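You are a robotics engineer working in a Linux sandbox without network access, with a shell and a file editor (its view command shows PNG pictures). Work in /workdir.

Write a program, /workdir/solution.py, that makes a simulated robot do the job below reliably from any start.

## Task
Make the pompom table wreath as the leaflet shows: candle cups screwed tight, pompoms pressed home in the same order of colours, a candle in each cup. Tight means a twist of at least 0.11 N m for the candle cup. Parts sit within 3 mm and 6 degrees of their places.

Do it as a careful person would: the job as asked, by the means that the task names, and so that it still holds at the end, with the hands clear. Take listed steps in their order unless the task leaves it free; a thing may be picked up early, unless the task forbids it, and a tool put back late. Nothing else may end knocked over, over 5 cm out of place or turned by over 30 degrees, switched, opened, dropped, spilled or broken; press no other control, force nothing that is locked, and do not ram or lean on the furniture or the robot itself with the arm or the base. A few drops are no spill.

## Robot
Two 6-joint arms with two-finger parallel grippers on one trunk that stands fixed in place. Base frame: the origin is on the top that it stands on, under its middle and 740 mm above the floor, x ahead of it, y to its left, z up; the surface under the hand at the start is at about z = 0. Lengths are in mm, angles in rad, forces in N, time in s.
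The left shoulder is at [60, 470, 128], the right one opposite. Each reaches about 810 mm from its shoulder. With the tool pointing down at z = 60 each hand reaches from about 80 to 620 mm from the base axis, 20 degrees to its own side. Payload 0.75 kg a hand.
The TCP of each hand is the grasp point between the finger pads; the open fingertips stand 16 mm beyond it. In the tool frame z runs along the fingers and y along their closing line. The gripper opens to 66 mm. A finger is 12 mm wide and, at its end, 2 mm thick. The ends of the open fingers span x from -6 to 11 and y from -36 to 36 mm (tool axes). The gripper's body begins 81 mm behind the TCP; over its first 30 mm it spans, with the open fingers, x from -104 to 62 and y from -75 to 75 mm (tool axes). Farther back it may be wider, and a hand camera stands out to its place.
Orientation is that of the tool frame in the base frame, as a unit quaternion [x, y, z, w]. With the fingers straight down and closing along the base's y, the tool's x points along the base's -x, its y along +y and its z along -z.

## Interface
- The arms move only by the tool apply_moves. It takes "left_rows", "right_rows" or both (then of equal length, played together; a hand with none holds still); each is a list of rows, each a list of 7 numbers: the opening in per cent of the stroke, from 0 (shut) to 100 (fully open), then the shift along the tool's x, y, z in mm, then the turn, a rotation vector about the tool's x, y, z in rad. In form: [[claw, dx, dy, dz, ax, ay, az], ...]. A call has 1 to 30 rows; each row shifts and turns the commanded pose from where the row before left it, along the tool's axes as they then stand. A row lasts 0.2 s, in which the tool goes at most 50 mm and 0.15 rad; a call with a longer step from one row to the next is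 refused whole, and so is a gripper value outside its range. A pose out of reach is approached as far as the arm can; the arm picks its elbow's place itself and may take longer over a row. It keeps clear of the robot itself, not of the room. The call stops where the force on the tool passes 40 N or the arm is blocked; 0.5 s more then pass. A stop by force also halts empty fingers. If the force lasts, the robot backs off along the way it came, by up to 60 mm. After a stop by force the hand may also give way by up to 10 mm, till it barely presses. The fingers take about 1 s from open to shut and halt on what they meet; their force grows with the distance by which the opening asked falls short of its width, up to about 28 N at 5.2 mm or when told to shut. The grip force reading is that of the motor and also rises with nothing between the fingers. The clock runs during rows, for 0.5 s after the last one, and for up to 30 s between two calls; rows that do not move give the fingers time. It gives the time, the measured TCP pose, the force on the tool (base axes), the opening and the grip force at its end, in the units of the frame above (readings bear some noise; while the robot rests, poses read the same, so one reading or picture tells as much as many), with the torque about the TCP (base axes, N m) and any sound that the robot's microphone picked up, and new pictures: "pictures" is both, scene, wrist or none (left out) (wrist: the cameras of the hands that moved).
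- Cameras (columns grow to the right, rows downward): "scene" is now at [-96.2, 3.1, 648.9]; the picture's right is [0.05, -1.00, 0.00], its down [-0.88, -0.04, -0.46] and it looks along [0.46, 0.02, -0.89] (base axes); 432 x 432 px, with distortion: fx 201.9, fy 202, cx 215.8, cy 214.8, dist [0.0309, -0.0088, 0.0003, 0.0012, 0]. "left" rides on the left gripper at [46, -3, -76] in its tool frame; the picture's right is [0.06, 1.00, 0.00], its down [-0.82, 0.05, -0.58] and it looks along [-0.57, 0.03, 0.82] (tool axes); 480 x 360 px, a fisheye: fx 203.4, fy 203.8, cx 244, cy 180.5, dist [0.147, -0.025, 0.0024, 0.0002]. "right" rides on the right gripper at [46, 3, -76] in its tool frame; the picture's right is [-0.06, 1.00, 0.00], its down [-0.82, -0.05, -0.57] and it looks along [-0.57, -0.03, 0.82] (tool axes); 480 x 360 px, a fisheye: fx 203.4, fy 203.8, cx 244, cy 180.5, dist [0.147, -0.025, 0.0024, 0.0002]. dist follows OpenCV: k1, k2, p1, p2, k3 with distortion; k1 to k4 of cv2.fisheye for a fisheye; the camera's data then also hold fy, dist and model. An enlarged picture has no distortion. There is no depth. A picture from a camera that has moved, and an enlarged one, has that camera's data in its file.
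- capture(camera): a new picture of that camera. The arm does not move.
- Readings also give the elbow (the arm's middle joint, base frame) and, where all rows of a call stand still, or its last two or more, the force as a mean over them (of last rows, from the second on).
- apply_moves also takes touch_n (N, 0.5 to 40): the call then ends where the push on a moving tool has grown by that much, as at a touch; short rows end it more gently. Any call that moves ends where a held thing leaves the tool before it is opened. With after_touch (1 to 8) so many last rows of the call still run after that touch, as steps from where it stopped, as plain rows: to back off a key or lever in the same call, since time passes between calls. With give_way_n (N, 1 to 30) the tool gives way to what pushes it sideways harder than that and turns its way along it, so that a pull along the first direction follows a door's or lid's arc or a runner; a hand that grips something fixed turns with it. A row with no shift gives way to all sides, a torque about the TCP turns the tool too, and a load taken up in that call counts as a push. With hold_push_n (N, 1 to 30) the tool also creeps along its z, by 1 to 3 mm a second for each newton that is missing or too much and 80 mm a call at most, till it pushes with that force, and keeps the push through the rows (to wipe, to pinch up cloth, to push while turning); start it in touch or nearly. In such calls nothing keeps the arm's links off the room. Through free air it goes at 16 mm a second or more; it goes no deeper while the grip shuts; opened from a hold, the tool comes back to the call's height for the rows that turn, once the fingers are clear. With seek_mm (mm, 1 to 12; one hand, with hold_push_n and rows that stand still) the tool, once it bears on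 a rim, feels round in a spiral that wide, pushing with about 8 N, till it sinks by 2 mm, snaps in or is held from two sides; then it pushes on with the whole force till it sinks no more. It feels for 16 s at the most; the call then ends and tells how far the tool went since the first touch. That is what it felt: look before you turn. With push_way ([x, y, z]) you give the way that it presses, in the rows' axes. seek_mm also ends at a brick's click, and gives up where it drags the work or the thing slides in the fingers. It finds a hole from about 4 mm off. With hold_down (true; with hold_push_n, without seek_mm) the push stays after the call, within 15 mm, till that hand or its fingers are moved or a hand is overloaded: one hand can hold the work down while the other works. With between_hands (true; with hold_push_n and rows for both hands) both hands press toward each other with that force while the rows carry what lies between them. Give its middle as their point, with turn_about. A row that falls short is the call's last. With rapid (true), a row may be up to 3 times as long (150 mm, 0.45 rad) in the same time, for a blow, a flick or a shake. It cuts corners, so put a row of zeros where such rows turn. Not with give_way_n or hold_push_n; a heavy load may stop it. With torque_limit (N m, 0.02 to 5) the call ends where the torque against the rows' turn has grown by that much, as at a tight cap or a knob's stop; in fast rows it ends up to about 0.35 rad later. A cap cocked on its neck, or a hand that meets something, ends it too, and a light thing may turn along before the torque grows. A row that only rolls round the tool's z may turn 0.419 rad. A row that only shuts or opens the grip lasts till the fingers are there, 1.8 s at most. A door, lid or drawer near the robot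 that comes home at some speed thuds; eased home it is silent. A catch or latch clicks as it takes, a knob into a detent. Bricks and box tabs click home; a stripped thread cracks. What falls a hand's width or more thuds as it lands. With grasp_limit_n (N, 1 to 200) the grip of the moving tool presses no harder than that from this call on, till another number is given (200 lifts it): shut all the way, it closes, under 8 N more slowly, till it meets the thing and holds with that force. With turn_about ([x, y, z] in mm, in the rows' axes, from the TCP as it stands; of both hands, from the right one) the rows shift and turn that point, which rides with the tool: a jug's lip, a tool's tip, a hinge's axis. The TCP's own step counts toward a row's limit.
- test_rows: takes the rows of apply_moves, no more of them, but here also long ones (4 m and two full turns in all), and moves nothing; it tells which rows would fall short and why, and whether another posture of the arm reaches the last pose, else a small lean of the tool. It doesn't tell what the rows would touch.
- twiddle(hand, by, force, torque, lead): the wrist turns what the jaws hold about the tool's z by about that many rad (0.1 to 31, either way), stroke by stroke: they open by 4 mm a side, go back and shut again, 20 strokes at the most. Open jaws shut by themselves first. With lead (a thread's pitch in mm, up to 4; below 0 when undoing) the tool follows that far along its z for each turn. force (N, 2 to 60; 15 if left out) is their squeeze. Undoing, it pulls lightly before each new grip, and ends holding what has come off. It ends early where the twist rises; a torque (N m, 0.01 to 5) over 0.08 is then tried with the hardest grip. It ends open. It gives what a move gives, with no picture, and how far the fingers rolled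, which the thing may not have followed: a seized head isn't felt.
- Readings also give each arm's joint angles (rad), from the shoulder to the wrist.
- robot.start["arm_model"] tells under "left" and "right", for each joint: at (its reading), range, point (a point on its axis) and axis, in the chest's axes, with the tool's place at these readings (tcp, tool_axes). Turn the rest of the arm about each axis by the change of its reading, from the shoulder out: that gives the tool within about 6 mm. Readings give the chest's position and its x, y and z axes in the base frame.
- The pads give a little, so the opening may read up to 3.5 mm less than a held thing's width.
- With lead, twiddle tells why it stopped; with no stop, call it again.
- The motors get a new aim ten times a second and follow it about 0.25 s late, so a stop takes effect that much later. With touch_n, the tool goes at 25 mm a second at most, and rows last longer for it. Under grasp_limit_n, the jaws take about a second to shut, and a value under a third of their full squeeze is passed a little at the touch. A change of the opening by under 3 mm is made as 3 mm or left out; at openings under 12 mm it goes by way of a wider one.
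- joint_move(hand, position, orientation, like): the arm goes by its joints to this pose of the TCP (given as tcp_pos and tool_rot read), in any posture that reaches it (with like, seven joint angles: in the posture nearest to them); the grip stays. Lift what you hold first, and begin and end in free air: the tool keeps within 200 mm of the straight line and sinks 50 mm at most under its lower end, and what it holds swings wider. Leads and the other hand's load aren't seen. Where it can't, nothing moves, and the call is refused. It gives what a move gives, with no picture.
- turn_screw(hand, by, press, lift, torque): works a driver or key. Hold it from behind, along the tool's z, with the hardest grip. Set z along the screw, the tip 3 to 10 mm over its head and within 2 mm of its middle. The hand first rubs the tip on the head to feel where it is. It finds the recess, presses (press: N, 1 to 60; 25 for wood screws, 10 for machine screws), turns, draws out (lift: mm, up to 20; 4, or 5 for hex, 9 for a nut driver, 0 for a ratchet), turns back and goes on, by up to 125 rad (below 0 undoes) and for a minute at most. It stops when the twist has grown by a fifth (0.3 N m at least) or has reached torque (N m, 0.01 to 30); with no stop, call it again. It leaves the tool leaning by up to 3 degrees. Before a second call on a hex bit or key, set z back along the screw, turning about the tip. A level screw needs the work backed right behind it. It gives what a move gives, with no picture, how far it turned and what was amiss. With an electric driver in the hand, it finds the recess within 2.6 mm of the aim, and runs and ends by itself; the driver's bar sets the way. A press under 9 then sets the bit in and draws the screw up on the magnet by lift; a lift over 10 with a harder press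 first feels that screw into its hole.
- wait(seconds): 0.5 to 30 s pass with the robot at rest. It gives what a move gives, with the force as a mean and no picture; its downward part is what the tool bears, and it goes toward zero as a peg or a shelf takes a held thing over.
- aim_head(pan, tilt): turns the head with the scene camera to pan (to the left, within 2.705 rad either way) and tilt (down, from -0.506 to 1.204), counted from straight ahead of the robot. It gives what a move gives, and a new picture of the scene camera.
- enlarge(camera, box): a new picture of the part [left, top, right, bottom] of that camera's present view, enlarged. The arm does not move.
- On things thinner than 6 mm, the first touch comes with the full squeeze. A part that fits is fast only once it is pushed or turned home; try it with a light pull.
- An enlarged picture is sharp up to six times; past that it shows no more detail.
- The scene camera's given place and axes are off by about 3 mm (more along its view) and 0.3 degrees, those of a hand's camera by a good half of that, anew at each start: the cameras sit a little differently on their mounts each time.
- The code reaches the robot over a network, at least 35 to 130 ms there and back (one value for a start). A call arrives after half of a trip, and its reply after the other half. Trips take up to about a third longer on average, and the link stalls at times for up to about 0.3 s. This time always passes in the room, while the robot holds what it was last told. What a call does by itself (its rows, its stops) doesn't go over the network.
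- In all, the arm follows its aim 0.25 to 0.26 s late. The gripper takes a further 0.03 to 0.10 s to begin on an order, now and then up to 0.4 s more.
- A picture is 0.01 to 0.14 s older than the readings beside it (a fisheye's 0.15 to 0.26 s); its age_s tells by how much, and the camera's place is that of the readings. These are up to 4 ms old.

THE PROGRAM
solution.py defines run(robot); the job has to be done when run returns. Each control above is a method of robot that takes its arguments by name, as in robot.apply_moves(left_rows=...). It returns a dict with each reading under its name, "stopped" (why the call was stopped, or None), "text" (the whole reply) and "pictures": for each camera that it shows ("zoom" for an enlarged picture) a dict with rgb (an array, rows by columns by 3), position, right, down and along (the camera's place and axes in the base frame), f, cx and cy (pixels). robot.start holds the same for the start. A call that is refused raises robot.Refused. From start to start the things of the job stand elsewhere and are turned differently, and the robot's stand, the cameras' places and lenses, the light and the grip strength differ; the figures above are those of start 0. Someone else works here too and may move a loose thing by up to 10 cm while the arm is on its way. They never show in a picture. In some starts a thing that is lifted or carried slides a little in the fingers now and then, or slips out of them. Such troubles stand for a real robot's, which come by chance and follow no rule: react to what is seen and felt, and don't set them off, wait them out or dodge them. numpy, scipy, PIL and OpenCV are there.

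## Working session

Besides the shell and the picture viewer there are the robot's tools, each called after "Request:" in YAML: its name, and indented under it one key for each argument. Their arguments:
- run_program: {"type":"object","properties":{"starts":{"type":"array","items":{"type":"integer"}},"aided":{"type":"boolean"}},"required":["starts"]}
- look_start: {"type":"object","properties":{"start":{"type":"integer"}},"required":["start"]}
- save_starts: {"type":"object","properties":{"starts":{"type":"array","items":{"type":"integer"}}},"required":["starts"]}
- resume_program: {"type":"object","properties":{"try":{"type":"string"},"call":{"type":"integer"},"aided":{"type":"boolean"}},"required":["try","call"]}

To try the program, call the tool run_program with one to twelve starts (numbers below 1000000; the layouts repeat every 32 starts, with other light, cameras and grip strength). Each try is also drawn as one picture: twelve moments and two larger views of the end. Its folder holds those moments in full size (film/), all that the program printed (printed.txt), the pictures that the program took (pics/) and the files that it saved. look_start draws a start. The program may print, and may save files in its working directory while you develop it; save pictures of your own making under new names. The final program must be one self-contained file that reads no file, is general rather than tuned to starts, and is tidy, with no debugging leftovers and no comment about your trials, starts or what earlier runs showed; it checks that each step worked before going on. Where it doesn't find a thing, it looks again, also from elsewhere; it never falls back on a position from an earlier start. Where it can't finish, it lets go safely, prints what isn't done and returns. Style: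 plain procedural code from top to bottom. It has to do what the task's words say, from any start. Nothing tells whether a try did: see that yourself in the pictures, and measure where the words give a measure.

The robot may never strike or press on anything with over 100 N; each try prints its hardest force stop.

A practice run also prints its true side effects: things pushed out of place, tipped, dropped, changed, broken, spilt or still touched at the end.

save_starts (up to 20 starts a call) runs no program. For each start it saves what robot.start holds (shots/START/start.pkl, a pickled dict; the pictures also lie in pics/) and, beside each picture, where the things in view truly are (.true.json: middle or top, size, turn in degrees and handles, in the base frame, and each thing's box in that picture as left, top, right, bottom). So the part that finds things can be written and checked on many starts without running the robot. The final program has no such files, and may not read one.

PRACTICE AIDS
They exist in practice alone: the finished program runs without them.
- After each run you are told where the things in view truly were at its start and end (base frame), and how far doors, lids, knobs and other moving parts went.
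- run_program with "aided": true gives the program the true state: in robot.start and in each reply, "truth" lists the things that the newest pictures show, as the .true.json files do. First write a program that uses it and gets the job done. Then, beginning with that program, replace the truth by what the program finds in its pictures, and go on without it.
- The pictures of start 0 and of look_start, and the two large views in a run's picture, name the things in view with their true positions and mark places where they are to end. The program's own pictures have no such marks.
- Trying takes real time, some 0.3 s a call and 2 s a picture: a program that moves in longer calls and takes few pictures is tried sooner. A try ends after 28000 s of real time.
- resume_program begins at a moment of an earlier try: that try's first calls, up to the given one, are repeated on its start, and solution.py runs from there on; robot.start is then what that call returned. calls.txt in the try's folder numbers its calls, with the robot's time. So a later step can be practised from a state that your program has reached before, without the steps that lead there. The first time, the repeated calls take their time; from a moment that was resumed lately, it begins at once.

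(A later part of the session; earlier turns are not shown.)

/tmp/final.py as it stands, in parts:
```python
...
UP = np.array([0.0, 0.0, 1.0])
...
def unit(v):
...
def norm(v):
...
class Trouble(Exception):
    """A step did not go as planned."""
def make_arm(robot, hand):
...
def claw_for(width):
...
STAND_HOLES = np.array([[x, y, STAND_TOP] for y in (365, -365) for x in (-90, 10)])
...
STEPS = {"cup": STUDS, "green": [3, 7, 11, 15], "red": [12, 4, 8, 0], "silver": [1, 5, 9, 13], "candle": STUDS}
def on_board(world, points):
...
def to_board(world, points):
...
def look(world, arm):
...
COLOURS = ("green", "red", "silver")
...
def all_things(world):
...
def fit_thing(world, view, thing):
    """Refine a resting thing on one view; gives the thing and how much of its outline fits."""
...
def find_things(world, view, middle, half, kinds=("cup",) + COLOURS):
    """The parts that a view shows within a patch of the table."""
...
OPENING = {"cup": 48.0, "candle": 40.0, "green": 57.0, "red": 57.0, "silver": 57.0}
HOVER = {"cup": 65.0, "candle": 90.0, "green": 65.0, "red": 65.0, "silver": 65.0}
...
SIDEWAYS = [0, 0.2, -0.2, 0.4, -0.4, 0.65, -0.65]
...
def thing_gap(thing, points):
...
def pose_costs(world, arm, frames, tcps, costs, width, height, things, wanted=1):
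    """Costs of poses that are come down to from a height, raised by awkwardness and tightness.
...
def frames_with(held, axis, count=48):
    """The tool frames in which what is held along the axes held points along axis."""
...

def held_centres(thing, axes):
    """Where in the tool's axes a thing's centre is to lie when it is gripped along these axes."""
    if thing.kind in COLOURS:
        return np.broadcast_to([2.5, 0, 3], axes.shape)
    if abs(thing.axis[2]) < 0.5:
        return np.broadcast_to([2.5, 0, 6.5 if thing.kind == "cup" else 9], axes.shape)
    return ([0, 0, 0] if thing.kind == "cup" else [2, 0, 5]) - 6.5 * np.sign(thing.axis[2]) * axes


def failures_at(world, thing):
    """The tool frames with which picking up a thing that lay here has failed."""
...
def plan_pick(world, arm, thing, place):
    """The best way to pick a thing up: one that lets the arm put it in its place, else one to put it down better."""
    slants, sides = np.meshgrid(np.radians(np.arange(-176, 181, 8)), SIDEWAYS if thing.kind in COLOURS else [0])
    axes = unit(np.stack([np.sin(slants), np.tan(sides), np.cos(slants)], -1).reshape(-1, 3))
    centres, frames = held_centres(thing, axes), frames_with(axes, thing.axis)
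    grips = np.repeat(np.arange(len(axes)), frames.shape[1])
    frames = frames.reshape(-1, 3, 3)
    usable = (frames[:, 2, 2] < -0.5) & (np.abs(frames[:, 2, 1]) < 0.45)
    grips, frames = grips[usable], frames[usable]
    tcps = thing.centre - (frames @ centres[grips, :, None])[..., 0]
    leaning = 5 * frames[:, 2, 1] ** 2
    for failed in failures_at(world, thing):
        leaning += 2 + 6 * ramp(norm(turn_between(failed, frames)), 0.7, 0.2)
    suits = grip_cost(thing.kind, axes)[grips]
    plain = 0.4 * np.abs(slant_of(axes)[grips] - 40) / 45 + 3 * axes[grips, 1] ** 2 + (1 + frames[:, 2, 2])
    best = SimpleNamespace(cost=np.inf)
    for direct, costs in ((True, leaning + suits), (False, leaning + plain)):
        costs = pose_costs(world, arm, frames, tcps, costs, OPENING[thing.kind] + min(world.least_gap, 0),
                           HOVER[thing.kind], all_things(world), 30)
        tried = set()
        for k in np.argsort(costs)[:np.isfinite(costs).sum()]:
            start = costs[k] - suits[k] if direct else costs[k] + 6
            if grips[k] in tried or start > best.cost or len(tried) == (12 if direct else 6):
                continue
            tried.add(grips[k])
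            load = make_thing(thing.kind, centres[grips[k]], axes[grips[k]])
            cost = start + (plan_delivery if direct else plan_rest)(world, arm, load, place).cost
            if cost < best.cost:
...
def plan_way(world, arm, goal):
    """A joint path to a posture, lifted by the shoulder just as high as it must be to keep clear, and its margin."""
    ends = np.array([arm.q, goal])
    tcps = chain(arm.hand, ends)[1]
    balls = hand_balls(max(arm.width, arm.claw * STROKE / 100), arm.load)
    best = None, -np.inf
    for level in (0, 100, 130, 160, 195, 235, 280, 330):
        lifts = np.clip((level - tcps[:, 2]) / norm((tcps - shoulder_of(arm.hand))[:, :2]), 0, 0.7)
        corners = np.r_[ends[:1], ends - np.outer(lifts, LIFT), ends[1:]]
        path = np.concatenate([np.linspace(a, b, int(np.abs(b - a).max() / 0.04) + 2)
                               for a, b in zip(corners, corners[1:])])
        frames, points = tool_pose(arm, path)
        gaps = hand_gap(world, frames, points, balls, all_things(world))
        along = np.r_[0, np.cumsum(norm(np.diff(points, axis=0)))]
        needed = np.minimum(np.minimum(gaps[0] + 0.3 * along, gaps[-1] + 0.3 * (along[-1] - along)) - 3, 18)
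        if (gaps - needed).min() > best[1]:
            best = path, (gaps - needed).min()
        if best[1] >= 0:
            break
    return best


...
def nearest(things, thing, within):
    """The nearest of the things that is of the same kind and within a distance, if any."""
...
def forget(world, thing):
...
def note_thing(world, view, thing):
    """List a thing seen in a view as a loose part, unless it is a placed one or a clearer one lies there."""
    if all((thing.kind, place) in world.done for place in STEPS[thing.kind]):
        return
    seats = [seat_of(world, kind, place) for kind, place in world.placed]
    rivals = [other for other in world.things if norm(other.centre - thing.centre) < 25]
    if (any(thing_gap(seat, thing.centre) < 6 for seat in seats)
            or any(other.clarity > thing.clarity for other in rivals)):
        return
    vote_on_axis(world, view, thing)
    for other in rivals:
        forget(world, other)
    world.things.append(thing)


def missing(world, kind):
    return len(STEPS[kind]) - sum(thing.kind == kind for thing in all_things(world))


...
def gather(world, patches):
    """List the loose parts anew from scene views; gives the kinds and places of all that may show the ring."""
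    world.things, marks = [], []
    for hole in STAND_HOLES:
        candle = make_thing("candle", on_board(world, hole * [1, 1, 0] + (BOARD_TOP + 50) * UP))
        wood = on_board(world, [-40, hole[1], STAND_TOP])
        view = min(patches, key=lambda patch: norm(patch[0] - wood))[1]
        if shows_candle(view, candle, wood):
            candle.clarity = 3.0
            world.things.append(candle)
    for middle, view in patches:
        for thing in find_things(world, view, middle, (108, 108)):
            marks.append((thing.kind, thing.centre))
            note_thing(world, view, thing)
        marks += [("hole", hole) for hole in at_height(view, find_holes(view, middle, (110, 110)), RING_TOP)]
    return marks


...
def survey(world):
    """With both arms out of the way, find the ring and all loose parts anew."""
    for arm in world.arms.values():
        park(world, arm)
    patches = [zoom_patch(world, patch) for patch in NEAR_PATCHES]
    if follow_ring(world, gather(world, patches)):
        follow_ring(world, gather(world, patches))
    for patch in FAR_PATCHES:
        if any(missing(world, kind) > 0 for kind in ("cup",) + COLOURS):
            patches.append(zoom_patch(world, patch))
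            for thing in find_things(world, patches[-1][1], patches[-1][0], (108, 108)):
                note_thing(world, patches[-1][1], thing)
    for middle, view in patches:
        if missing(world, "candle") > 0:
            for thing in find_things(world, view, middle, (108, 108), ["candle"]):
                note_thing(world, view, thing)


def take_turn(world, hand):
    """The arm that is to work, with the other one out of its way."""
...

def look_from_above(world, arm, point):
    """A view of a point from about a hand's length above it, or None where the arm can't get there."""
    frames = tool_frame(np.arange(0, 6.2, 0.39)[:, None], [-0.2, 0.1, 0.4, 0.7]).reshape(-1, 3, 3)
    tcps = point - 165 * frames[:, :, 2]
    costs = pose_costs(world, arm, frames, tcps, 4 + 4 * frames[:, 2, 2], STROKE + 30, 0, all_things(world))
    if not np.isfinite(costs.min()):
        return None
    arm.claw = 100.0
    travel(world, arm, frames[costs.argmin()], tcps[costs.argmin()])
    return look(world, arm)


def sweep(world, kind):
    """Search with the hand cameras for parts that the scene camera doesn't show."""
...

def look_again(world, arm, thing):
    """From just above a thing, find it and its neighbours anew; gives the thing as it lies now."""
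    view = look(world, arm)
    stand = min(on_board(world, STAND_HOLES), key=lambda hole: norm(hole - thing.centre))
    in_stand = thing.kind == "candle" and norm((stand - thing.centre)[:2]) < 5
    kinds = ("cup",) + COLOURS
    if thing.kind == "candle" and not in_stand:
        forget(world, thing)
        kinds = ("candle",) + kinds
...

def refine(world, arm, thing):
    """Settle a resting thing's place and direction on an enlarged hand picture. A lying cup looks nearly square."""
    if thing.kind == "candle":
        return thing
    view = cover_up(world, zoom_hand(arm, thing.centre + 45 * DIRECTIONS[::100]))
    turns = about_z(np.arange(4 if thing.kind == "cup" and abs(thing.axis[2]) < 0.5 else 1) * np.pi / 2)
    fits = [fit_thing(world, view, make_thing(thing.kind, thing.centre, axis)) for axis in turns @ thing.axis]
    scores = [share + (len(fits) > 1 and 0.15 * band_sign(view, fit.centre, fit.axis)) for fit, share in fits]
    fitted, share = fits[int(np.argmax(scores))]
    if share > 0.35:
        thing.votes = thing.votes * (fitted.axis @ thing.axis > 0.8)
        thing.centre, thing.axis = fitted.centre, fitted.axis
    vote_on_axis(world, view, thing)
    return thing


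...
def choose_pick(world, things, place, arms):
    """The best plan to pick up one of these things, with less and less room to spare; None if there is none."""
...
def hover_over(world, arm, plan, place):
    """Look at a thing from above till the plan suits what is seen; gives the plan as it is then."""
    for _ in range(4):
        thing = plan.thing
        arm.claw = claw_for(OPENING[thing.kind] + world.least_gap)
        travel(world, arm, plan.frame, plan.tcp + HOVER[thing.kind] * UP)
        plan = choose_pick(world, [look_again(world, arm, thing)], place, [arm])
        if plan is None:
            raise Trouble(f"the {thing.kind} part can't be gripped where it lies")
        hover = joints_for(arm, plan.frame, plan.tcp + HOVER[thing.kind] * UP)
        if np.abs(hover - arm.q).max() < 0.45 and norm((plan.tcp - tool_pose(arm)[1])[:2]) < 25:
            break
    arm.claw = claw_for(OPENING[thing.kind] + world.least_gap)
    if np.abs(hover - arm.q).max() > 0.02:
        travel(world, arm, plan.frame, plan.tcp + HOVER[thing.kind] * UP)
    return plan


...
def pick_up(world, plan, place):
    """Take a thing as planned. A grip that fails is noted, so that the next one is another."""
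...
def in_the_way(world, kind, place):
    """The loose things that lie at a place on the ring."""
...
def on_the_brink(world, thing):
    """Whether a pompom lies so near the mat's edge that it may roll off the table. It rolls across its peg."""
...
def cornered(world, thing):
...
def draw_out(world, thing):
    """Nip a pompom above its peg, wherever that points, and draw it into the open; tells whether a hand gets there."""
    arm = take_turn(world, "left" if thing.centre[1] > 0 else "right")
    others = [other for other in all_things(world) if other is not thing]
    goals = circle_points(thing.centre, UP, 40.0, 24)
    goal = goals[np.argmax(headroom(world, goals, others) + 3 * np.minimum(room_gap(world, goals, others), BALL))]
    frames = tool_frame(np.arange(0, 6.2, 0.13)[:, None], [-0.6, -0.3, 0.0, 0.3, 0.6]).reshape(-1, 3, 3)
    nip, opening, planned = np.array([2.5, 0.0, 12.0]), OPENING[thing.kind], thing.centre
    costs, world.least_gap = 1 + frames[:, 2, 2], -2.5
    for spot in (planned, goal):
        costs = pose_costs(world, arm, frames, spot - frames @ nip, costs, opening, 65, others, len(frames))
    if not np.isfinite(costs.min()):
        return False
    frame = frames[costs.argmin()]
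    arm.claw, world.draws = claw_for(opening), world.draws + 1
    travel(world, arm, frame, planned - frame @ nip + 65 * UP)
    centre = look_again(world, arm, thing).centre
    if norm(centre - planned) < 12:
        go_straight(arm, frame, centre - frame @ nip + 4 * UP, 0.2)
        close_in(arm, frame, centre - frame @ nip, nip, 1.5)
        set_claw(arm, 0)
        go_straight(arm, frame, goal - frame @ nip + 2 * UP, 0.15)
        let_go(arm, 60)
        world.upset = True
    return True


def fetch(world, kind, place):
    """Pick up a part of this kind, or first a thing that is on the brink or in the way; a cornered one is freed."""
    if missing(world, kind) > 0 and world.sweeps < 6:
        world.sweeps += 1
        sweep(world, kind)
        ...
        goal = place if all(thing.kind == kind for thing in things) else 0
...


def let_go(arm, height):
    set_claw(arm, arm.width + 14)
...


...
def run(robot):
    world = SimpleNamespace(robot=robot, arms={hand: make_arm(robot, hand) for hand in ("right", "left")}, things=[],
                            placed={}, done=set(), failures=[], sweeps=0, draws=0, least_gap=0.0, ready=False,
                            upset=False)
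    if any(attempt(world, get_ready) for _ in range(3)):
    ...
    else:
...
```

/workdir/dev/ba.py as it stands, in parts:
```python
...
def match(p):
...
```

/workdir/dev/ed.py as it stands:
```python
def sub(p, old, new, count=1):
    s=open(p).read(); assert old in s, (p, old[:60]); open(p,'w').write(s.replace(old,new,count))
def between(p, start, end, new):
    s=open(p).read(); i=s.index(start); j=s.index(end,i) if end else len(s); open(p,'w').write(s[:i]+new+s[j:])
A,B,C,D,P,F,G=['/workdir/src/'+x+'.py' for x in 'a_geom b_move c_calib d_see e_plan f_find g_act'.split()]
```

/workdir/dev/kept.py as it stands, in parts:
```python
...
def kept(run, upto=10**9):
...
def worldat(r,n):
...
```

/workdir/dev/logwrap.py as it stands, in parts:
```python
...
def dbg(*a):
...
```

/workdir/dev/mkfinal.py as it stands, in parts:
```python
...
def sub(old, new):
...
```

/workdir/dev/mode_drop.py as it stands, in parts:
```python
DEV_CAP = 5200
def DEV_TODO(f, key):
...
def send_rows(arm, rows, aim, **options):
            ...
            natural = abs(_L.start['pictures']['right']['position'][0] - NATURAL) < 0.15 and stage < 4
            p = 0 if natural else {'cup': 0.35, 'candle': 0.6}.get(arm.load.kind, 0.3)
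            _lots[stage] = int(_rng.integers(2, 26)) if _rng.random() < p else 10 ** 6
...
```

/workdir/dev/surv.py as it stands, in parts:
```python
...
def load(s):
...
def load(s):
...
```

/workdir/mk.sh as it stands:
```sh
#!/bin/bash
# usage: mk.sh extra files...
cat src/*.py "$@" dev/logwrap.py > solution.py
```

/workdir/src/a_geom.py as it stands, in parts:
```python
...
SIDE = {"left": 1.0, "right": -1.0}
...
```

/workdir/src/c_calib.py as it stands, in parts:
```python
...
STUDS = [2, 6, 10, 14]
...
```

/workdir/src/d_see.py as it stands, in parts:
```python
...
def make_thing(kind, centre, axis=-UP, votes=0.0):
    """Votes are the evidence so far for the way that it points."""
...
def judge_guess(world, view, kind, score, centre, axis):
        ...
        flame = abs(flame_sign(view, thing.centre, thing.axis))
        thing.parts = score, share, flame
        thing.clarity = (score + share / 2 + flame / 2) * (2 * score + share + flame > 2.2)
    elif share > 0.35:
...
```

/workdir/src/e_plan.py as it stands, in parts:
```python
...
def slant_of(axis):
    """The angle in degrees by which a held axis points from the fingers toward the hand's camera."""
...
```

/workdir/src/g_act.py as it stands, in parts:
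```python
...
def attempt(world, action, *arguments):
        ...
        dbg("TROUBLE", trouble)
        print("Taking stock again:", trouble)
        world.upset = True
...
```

```bash
cd /workdir && rm -rf src_old10 && cp -r src src_old10 && cat > /tmp/e.py <<'E'
exec(open('/workdir/dev/ed.py').read())
# way margin
sub(P,'''        if (gaps - needed).min() > best[1]:
            best = path, (gaps - needed).min()
''','''        margin = max((gaps - needed).min(), gaps.min() - 12)
        if margin > best[1]:
            best = path, margin
''')
sub(P,'margin = max((gaps - needed).min(), gaps.min() - 12)','margin = max((gaps - needed).min(), min(gaps.min(), 3) - 12)')
# grips along a fallen candle
sub(P,'''def held_centres(''','''def fallen(thing):
    return thing.kind == "candle" and abs(thing.axis[2]) < 0.5


def opening_for(world, thing):
    return (30.0 if fallen(thing) else OPENING[thing.kind]) + world.least_gap


def held_centres(''')
sub(P,'''    slants, sides = np.meshgrid(np.radians(np.arange(-176, 181, 8)), SIDEWAYS if thing.kind in COLOURS else [0])
    axes = unit(np.stack([np.sin(slants), np.tan(sides), np.cos(slants)], -1).reshape(-1, 3))
    centres, frames = held_centres(thing, axes), frames_with(axes, thing.axis)
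''','''    slants, sides, shifts = np.reshape(np.meshgrid(np.radians(np.arange(-176, 181, 8)),
                                                   SIDEWAYS if thing.kind in COLOURS else [0],
                                                   [0, 36, -36] if fallen(thing) else [0]), (3, -1))
    axes = unit(np.stack([np.sin(slants), np.tan(sides), np.cos(slants)], -1))
    centres, frames = held_centres(thing, axes) + shifts[:, None] * axes, frames_with(axes, thing.axis)
''')
sub(P,'''    leaning = 5 * frames[:, 2, 1] ** 2
''','''    leaning = 5 * frames[:, 2, 1] ** 2 + np.abs(shifts[grips]) / 24
''')
sub(P,'''        costs = pose_costs(world, arm, frames, tcps, costs, OPENING[thing.kind] + min(world.least_gap, 0),
                           HOVER[thing.kind], all_things(world), 30)
''','''        costs = pose_costs(world, arm, frames, tcps, costs, opening_for(world, thing), HOVER[thing.kind],
                           all_things(world), 30)
''')
sub(G,'''        arm.claw = claw_for(OPENING[thing.kind] + world.least_gap)
        travel''','''        arm.claw = claw_for(opening_for(world, thing))
        travel''')
sub(G,'''    arm.claw = claw_for(OPENING[thing.kind] + world.least_gap)
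    if np''','''    arm.claw = claw_for(opening_for(world, plan.thing))
    if np''')
# phantoms and missing parts
sub(F,'''    """List a thing seen in a view as a loose part, unless it is a placed one or a clearer one lies there."""
    if all((thing.kind, place) in world.done for place in STEPS[thing.kind]):
        return
''','''    """List a thing seen in a view as a loose part, unless it is placed, is a false sight or a clearer one is there."""
    false_sights = sum(other.kind == thing.kind and norm(other.centre - thing.centre) < 20 for other in world.absent)
    if all((thing.kind, place) in world.done for place in STEPS[thing.kind]) or false_sights > 1 + ("tool" in view):
        return
''')
sub(F,'''    return len(STEPS[kind]) - sum(thing.kind == kind for thing in all_things(world))
''','''    loads = [arm.load for arm in world.arms.values() if arm.load is not None]
    return len(STEPS[kind]) - sum(thing.kind == kind for thing in all_things(world) + loads)
''')
sub(F,'''        if any(missing(world, kind) > 0 for kind in ("cup",) + COLOURS):
''','''        if any(missing(world, kind) > 0 for kind in STEPS):
''')
sub(F,'''    for middle, view in patches:
        if missing(world, "candle") > 0:
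            for thing in find_things(world, view, middle, (108, 108), ["candle"]):
                note_thing(world, view, thing)
''','''    lost = missing(world, "candle")
    candles = [(thing, view) for middle, view in patches if lost > 0
               for thing in find_things(world, view, middle, (108, 108), ["candle"])]
    for thing, view in sorted(candles, key=lambda pair: -pair[0].clarity):
        if missing(world, "candle") > 0:
            note_thing(world, view, thing)
''')
between(F,'def look_again(','def refine(','''def in_stand(world, view, thing):
    """Whether a thing is a candle that this view shows standing in one of the stands."""
    if thing.kind != "candle" or norm((on_board(world, STAND_HOLES) - thing.centre)[:, :2]).min() > 5 or fallen(thing):
        return False
    fitted, share = fit_thing(world, view, thing)
    dbg("stand", share, fitted.centre - thing.centre)
    return share > 0.35 and norm(fitted.centre - thing.centre) < 8


def look_again(world, arm, thing):
    """From just above a thing, find it and its neighbours anew; gives the thing as it lies now."""
    view, kinds = look(world, arm), ("cup",) + COLOURS
    stands = in_stand(world, view, thing)
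    if thing.kind == "candle" and not stands:
        forget(world, thing)
        kinds = ("candle",) + kinds
    seen = find_things(world, view, thing.centre, (130, 130), kinds)
    for other in seen:
        known = nearest(world.things + [thing] * (thing.kind == "candle"), other, 25)
        if known is not None and other.kind in COLOURS:
            known.centre = other.centre
        elif known is None or known is thing:
            if known is thing and abs(other.axis @ thing.axis) > 0.8:
                other.axis, other.votes = other.axis * np.sign(other.axis @ thing.axis), thing.votes
            forget(world, known)
            note_thing(world, view, other)
    if stands or thing.kind in COLOURS and nearest(seen, thing, 1e-6):
        return refine(world, arm, thing)
    forget(world, thing)
    others = [other for other in seen if any(other is listed for listed in world.things)
              and not any(norm(upper.centre - other.centre - 31 * UP) < 14 for upper in seen)]
    found = nearest(others, thing, 140)
    if found is None:
        world.absent.append(thing)
        raise Trouble(f"the {thing.kind} part isn't where it was seen")
    return refine(world, arm, found)


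''')
sub(G,'''placed={}, done=set(), failures=[], sweeps=0, draws=0, least_gap=0.0, ready=False,
                            upset=False)''','''placed={}, done=set(), failures=[], absent=[], sweeps=0, draws=0, least_gap=0.0,
                            ready=False, upset=False)''')
between(G,'def fetch(','def let_go(','''def take_next(world, kind, place):
    """Pick up a part of this kind, or first one on the brink or in the way, or free a cornered one; tells if it did."""
    wanted = in_the_way(world, kind, place) or [thing for thing in world.things if thing.kind == kind]
    neighbours = [thing for thing in world.things if any(0 < thing_gap(thing, other.centre) < 65 for other in wanted)]
    unsafe = [thing for thing in world.things if on_the_brink(world, thing) and not failures_at(world, thing)]
    urgent = [thing for thing in wanted if fallen(thing) and len(failures_at(world, thing)) < 3]
    for things in (unsafe, urgent, wanted, [thing for thing in neighbours if thing.kind != "candle"], neighbours):
        goal = place if all(thing.kind == kind for thing in things) else 0
        plan = choose_pick(world, things, goal, world.arms.values())
        hard = plan is None or world.least_gap < 0 or failures_at(world, plan.thing)
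        if hard and world.draws < 6 and any(draw_out(world, thing) for thing in things if cornered(world, thing)):
            return True
        if plan is not None:
            pick_up(world, plan, goal)
            return True
    return False


def fetch(world, kind, place):
    """Get hold of a part, searching for missing ones first and looking closer at those that seem beyond gripping."""
    if missing(world, kind) > 0 and world.sweeps < 6:
        world.sweeps += 1
        sweep(world, kind)
    if take_next(world, kind, place):
        return
    for thing in [thing for thing in world.things if thing.kind == kind]:
        arm = arm_near(world, thing)
        if look_from_above(world, arm, thing.centre):
            look_again(world, arm, thing)
    if not take_next(world, kind, place):
        raise Trouble(f"no {kind} part is in reach")


''')
sub(G,'''    arm = take_turn(world, "left" if thing.centre[1] > 0 else "right")
''','''    arm = arm_near(world, thing)
''')
sub(F,'''def look_from_above(''','''def arm_near(world, thing):
    return take_turn(world, "left" if thing.centre[1] > 0 else "right")


def look_from_above(''')
sub(D,'''        thing.parts = score, share, flame
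''','')
sub(D,'2 * score + share + flame > 2.2)','2 * score + share + flame > 2.25)')
E
python /tmp/e.py && python dev/mkfinal.py /tmp/final.py && python dev/w1004.py | grep -v "^[0-9]* \[" | head; cat dev/mode_cups.py; cat dev/cdata.py | head -40
```

```text
attrs never read set()
2216 lines; longer than 120: 0 max 120
1.9196013877582097 [149.55442489  -2.1387468   20.78169725] [ 1.45 -0.06  2.3  -0.18  0.95 -2.94] [ 1.38  0.46  1.41  0.01  1.24 -0.38] -17.485704608958272
 -39. -41. -38. -25.  -8.   5.  -1.  -1.   3.] [140.  56.  76.]
   8. -12. -27. -35. -37. -34. -22.  -5.   2.  -2.  -0.   2.] [141.  47. 145.]
  76.  66.  59.  54.  44.  23.   5. -10. -18. -24. -22. -13.   2.   1.
  -1.  -1.   1.   3.] [140.  50. 253.]
  91.  83.  76.  72.  69.  52.  35.  21.   9.   3.  -3.  -5.  -2.   7.
  15.   3.  -2.  -0.   2.] [138.  63. 322.]
1.9196013877582097 [149.55442489  -2.1387468   20.78169725] [-0.19 -0.27  1.81 -0.03  1.61 -0.21] [ 1.38  0.46  1.41  0.01  1.24 -0.38] -13.639367707981194
   3.] [313. 119. 141.]
   1.   2.] [312. 120. 173.]
DEV_CAP = 2500
def DEV_TODO(f, key):
    return [("cup", p) for p in STUDS]
exec(open('/workdir/dev/kept.py').read())
import sys,re
out=[]
for d in sorted(glob.glob('/workdir/runs/%s_*'%sys.argv[1])):
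    run=d.split('/')[-1]; r=kept(run)
    drops=[int(re.match(r'\[(\d+)\]',l).group(1)) for l in open(d+'/dbg.txt') if 'DROP candle' in l]
    if not drops: continue
    cy=max(t['centre'][1] for t in r.by[0][3]['truth'] if 'battery' in t['name'])-365
    for n,tag,items in r.kept:
        if n<drops[0] or tag not in ('look','scene','zoom'): continue
        rep=r.by[n][3]
        try: w=worldat(r,n+25 if tag=='scene' else n)
        except IndexError: continue
        cs=[]
        for t in rep.get('truth') or []:
            if 'battery' not in t['name']: continue
            T=np.radians(t['tilt']); az=np.radians(t['yaw']+90)+w.yaw; ax=np.array([np.sin(T)*np.cos(az),np.sin(T)*np.sin(az),-np.cos(T)])
            cs.append((on_board(w,np.array(t['centre'])-[384,cy,0])+12.5*ax,ax,t['tilt']))
        cam=list(rep['pictures'])[0]
        out.append(dict(run=run,n=n,tag=tag,view=items[0],world=w,true=cs,file=f'{r.d}pics/{r.pre[n]:03d}_{cam}.png',width=rep.get('left_gripper_width')))
pickle.dump(out,open('/workdir/cdata%s.pkl'%sys.argv[1],'wb'))
print(len(out),{k:sum(e['tag']==k and any(c[2]>20 for c in e['true']) for e in out) for k in ('look','scene','zoom')})
```

```bash
cd /workdir && cat > dev/cplan.py <<'E'
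exec(open('/workdir/dev/kept.py').read())
import re,time
for d in sorted(glob.glob('/workdir/runs/033_*')):
    run=d.split('/')[-1]; r=kept(run)
    drops=[int(re.match(r'\[(\d+)\]',l).group(1)) for l in open(d+'/dbg.txt') if 'DROP candle' in l]
    cy=max(t['centre'][1] for t in r.by[0][3]['truth'] if 'battery' in t['name'])-365
    for n0 in drops:
        ns=[e[0] for e in r.kept if e[1]=='things' and e[0]>n0]
        if not ns: continue
        n=ns[0]; w=worldat(r,n); w.failures=[]
        cs={}
        for k in range(n0,n+1):
            for t in r.by[k][3].get('truth') or []:
                if 'battery' in t['name']:
                    T=np.radians(t['tilt']); az=np.radians(t['yaw']+90)+w.yaw; ax=np.array([np.sin(T)*np.cos(az),np.sin(T)*np.sin(az),-np.cos(T)])
                    cs[t['name']]=make_thing('candle',on_board(w,np.array(t['centre'])-[384,cy,0])+12.5*ax,ax)
        lying=[c for c in cs.values() if abs(c.axis[2])<0.95]
        w.things=[t for t in w.things if t.kind!='candle' or abs(t.axis[2])>0.99]+lying
        rob=SimpleNamespace(start=dict(r.by[0][3])); w.arms={h:make_arm(rob,h) for h in SIDE}
        for a in w.arms.values(): a.parked=True
        done=[p for k,p in w.placed if k=='candle']; place=[p for p in STUDS if p not in done][0]
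        for c in lying:
            t0=time.time(); c.clarity=2
            p=choose_pick(w,[c],place,w.arms.values())
            c0=to_board(w,c.centre)
            print(run[4:],n0,len(done),c0.round(),'T%.0f'%np.degrees(np.arccos(-c.axis[2])),'az%.0f'%np.degrees(np.arctan2(c.axis[1],c.axis[0])),'->',None if p is None else (p.arm.hand,round(p.cost,1),w.least_gap,round(slant_of(p.load.axis)),round((p.load.centre-[2.5,0,9])@p.load.axis)),'%.1fs'%(time.time()-t0))
E
python dev/cplan.py
```

```text
start1005 1067 1 [ 187. -207.   17.] T82 az103 -> ('right', np.float64(16.6), 0.0, 40, 36) 0.3s
start1008 1065 1 [-1. 10. 20.] T90 az56 -> ('left', np.float64(8.5), 0.0, 88, 0) 0.9s
start1013 856 1 [ 377. -528.   11.] T90 az-120 -> ('right', np.float64(34.8), -5.0, 120, -36) 0.3s
```

```bash
cd /workdir && sed -i "s/cs\[t\['name'\]\]=/cs[tuple(np.round(np.array(t['centre'])\/30))]=/; s/for k in range(n0,n+1):/for k in range(n0+3,n+1):/" dev/cplan.py && python dev/cplan.py
```

```text
start1000 1017 0 [ 81. 170.  20.] T90 az-3 -> ('left', np.float64(8.8), 0.0, 88, 0) 0.8s
start1001 710 0 [ -9. 211.  38.] T90 az72 -> ('left', np.float64(8.4), 0.0, 88, 0) 1.0s
start1001 874 1 [ -9. 211.  38.] T90 az72 -> ('left', np.float64(8.4), 0.0, 88, 0) 0.9s
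start1003 1016 0 [ 94. 134.  20.] T90 az-4 -> ('left', np.float64(9.7), 0.0, 96, 0) 1.0s
start1004 1023 0 [  8. -61.  20.] T90 az29 -> ('left', np.float64(8.8), 0.0, 88, 0) 1.5s
start1004 1110 1 [-260.  122.   11.] T90 az-78 -> ('left', np.float64(11.3), 0.0, 88, 0) 0.8s
start1005 912 0 [ 82. 368.  35.] T108 az4 -> ('left', np.float64(10.4), 0.0, 104, 0) 0.8s
start1005 1067 1 [ 90. 367.  33.] T106 az0 -> ('left', np.float64(10.8), 0.0, -112, 0) 0.7s
start1005 1067 1 [ 187. -207.   17.] T82 az103 -> ('right', np.float64(16.6), 0.0, 40, 36) 0.2s
start1006 964 0 [ 6. -4. 20.] T90 az-76 -> ('left', np.float64(8.8), 0.0, 88, 0) 1.1s
start1006 1011 1 [-313.  160.   11.] T90 az-77 -> ('left', np.float64(11.1), 0.0, 88, 0) 0.8s
start1008 978 0 [ -1. 351.  42.] T90 az-70 -> ('left', np.float64(8.7), 0.0, 56, 36) 0.4s
start1008 1065 1 [ -1. 351.  42.] T90 az-70 -> ('left', np.float64(8.8), 0.0, 56, 36) 0.5s
start1008 1065 1 [-1. 10. 20.] T90 az56 -> ('left', np.float64(8.5), 0.0, 88, 0) 0.9s
start1008 1135 2 [ -1. 351.  42.] T90 az-70 -> ('left', np.float64(20.7), 0.0, 56, 36) 0.5s
start1009 877 0 [ -1. 451.  19.] T99 az-131 -> ('left', np.float64(6.5), 0.0, 56, 0) 0.2s
start1010 1052 1 [-89. 258.  38.] T90 az-54 -> ('left', np.float64(8.9), 0.0, 88, 0) 0.8s
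start1010 1156 3 [ 9. 21. 20.] T90 az92 -> ('right', np.float64(9.0), 0.0, 72, 0) 1.6s
start1013 807 0 [170. 196.  20.] T90 az-70 -> ('left', np.float64(10.5), 0.0, -56, 36) 0.7s
start1013 856 1 [170. 196.  20.] T90 az-70 -> ('left', np.float64(10.5), 0.0, -56, 36) 0.5s
start1013 856 1 [ 377. -528.   11.] T90 az-120 -> ('right', np.float64(34.8), -5.0, 120, -36) 0.3s
start1016 912 0 [-30. -25.  20.] T90 az-75 -> ('left', np.float64(8.9), 0.0, 88, 0) 1.4s
start2025 904 3 [29. -9. 20.] T90 az75 -> ('right', np.float64(9.0), 0.0, 72, 0) 1.5s
```

```bash
cd /workdir && sed -e "s/p = 0 if natural else {'cup': 0.35, 'candle': 0.6}.get(arm.load.kind, 0.3)/p = {'candle': 0.75}.get(arm.load.kind, 0.0)/" -e 's/DEV_CAP = 5200/DEV_CAP = 4300/' dev/mode_drop.py > dev/mode_cdrop.py && grep -n "p = \|CAP" dev/mode_cdrop.py && ./mk.sh dev/mode_cdrop.py && sed -i 's/^        print("Taking stock again:", trouble)$/        pass/' solution.py && python -c "import ast;ast.parse(open('solution.py').read())"
```

```text
1:DEV_CAP = 4300
15:            p = {'candle': 0.75}.get(arm.load.kind, 0.0)
24:            frame, tcp = arm.aim
```

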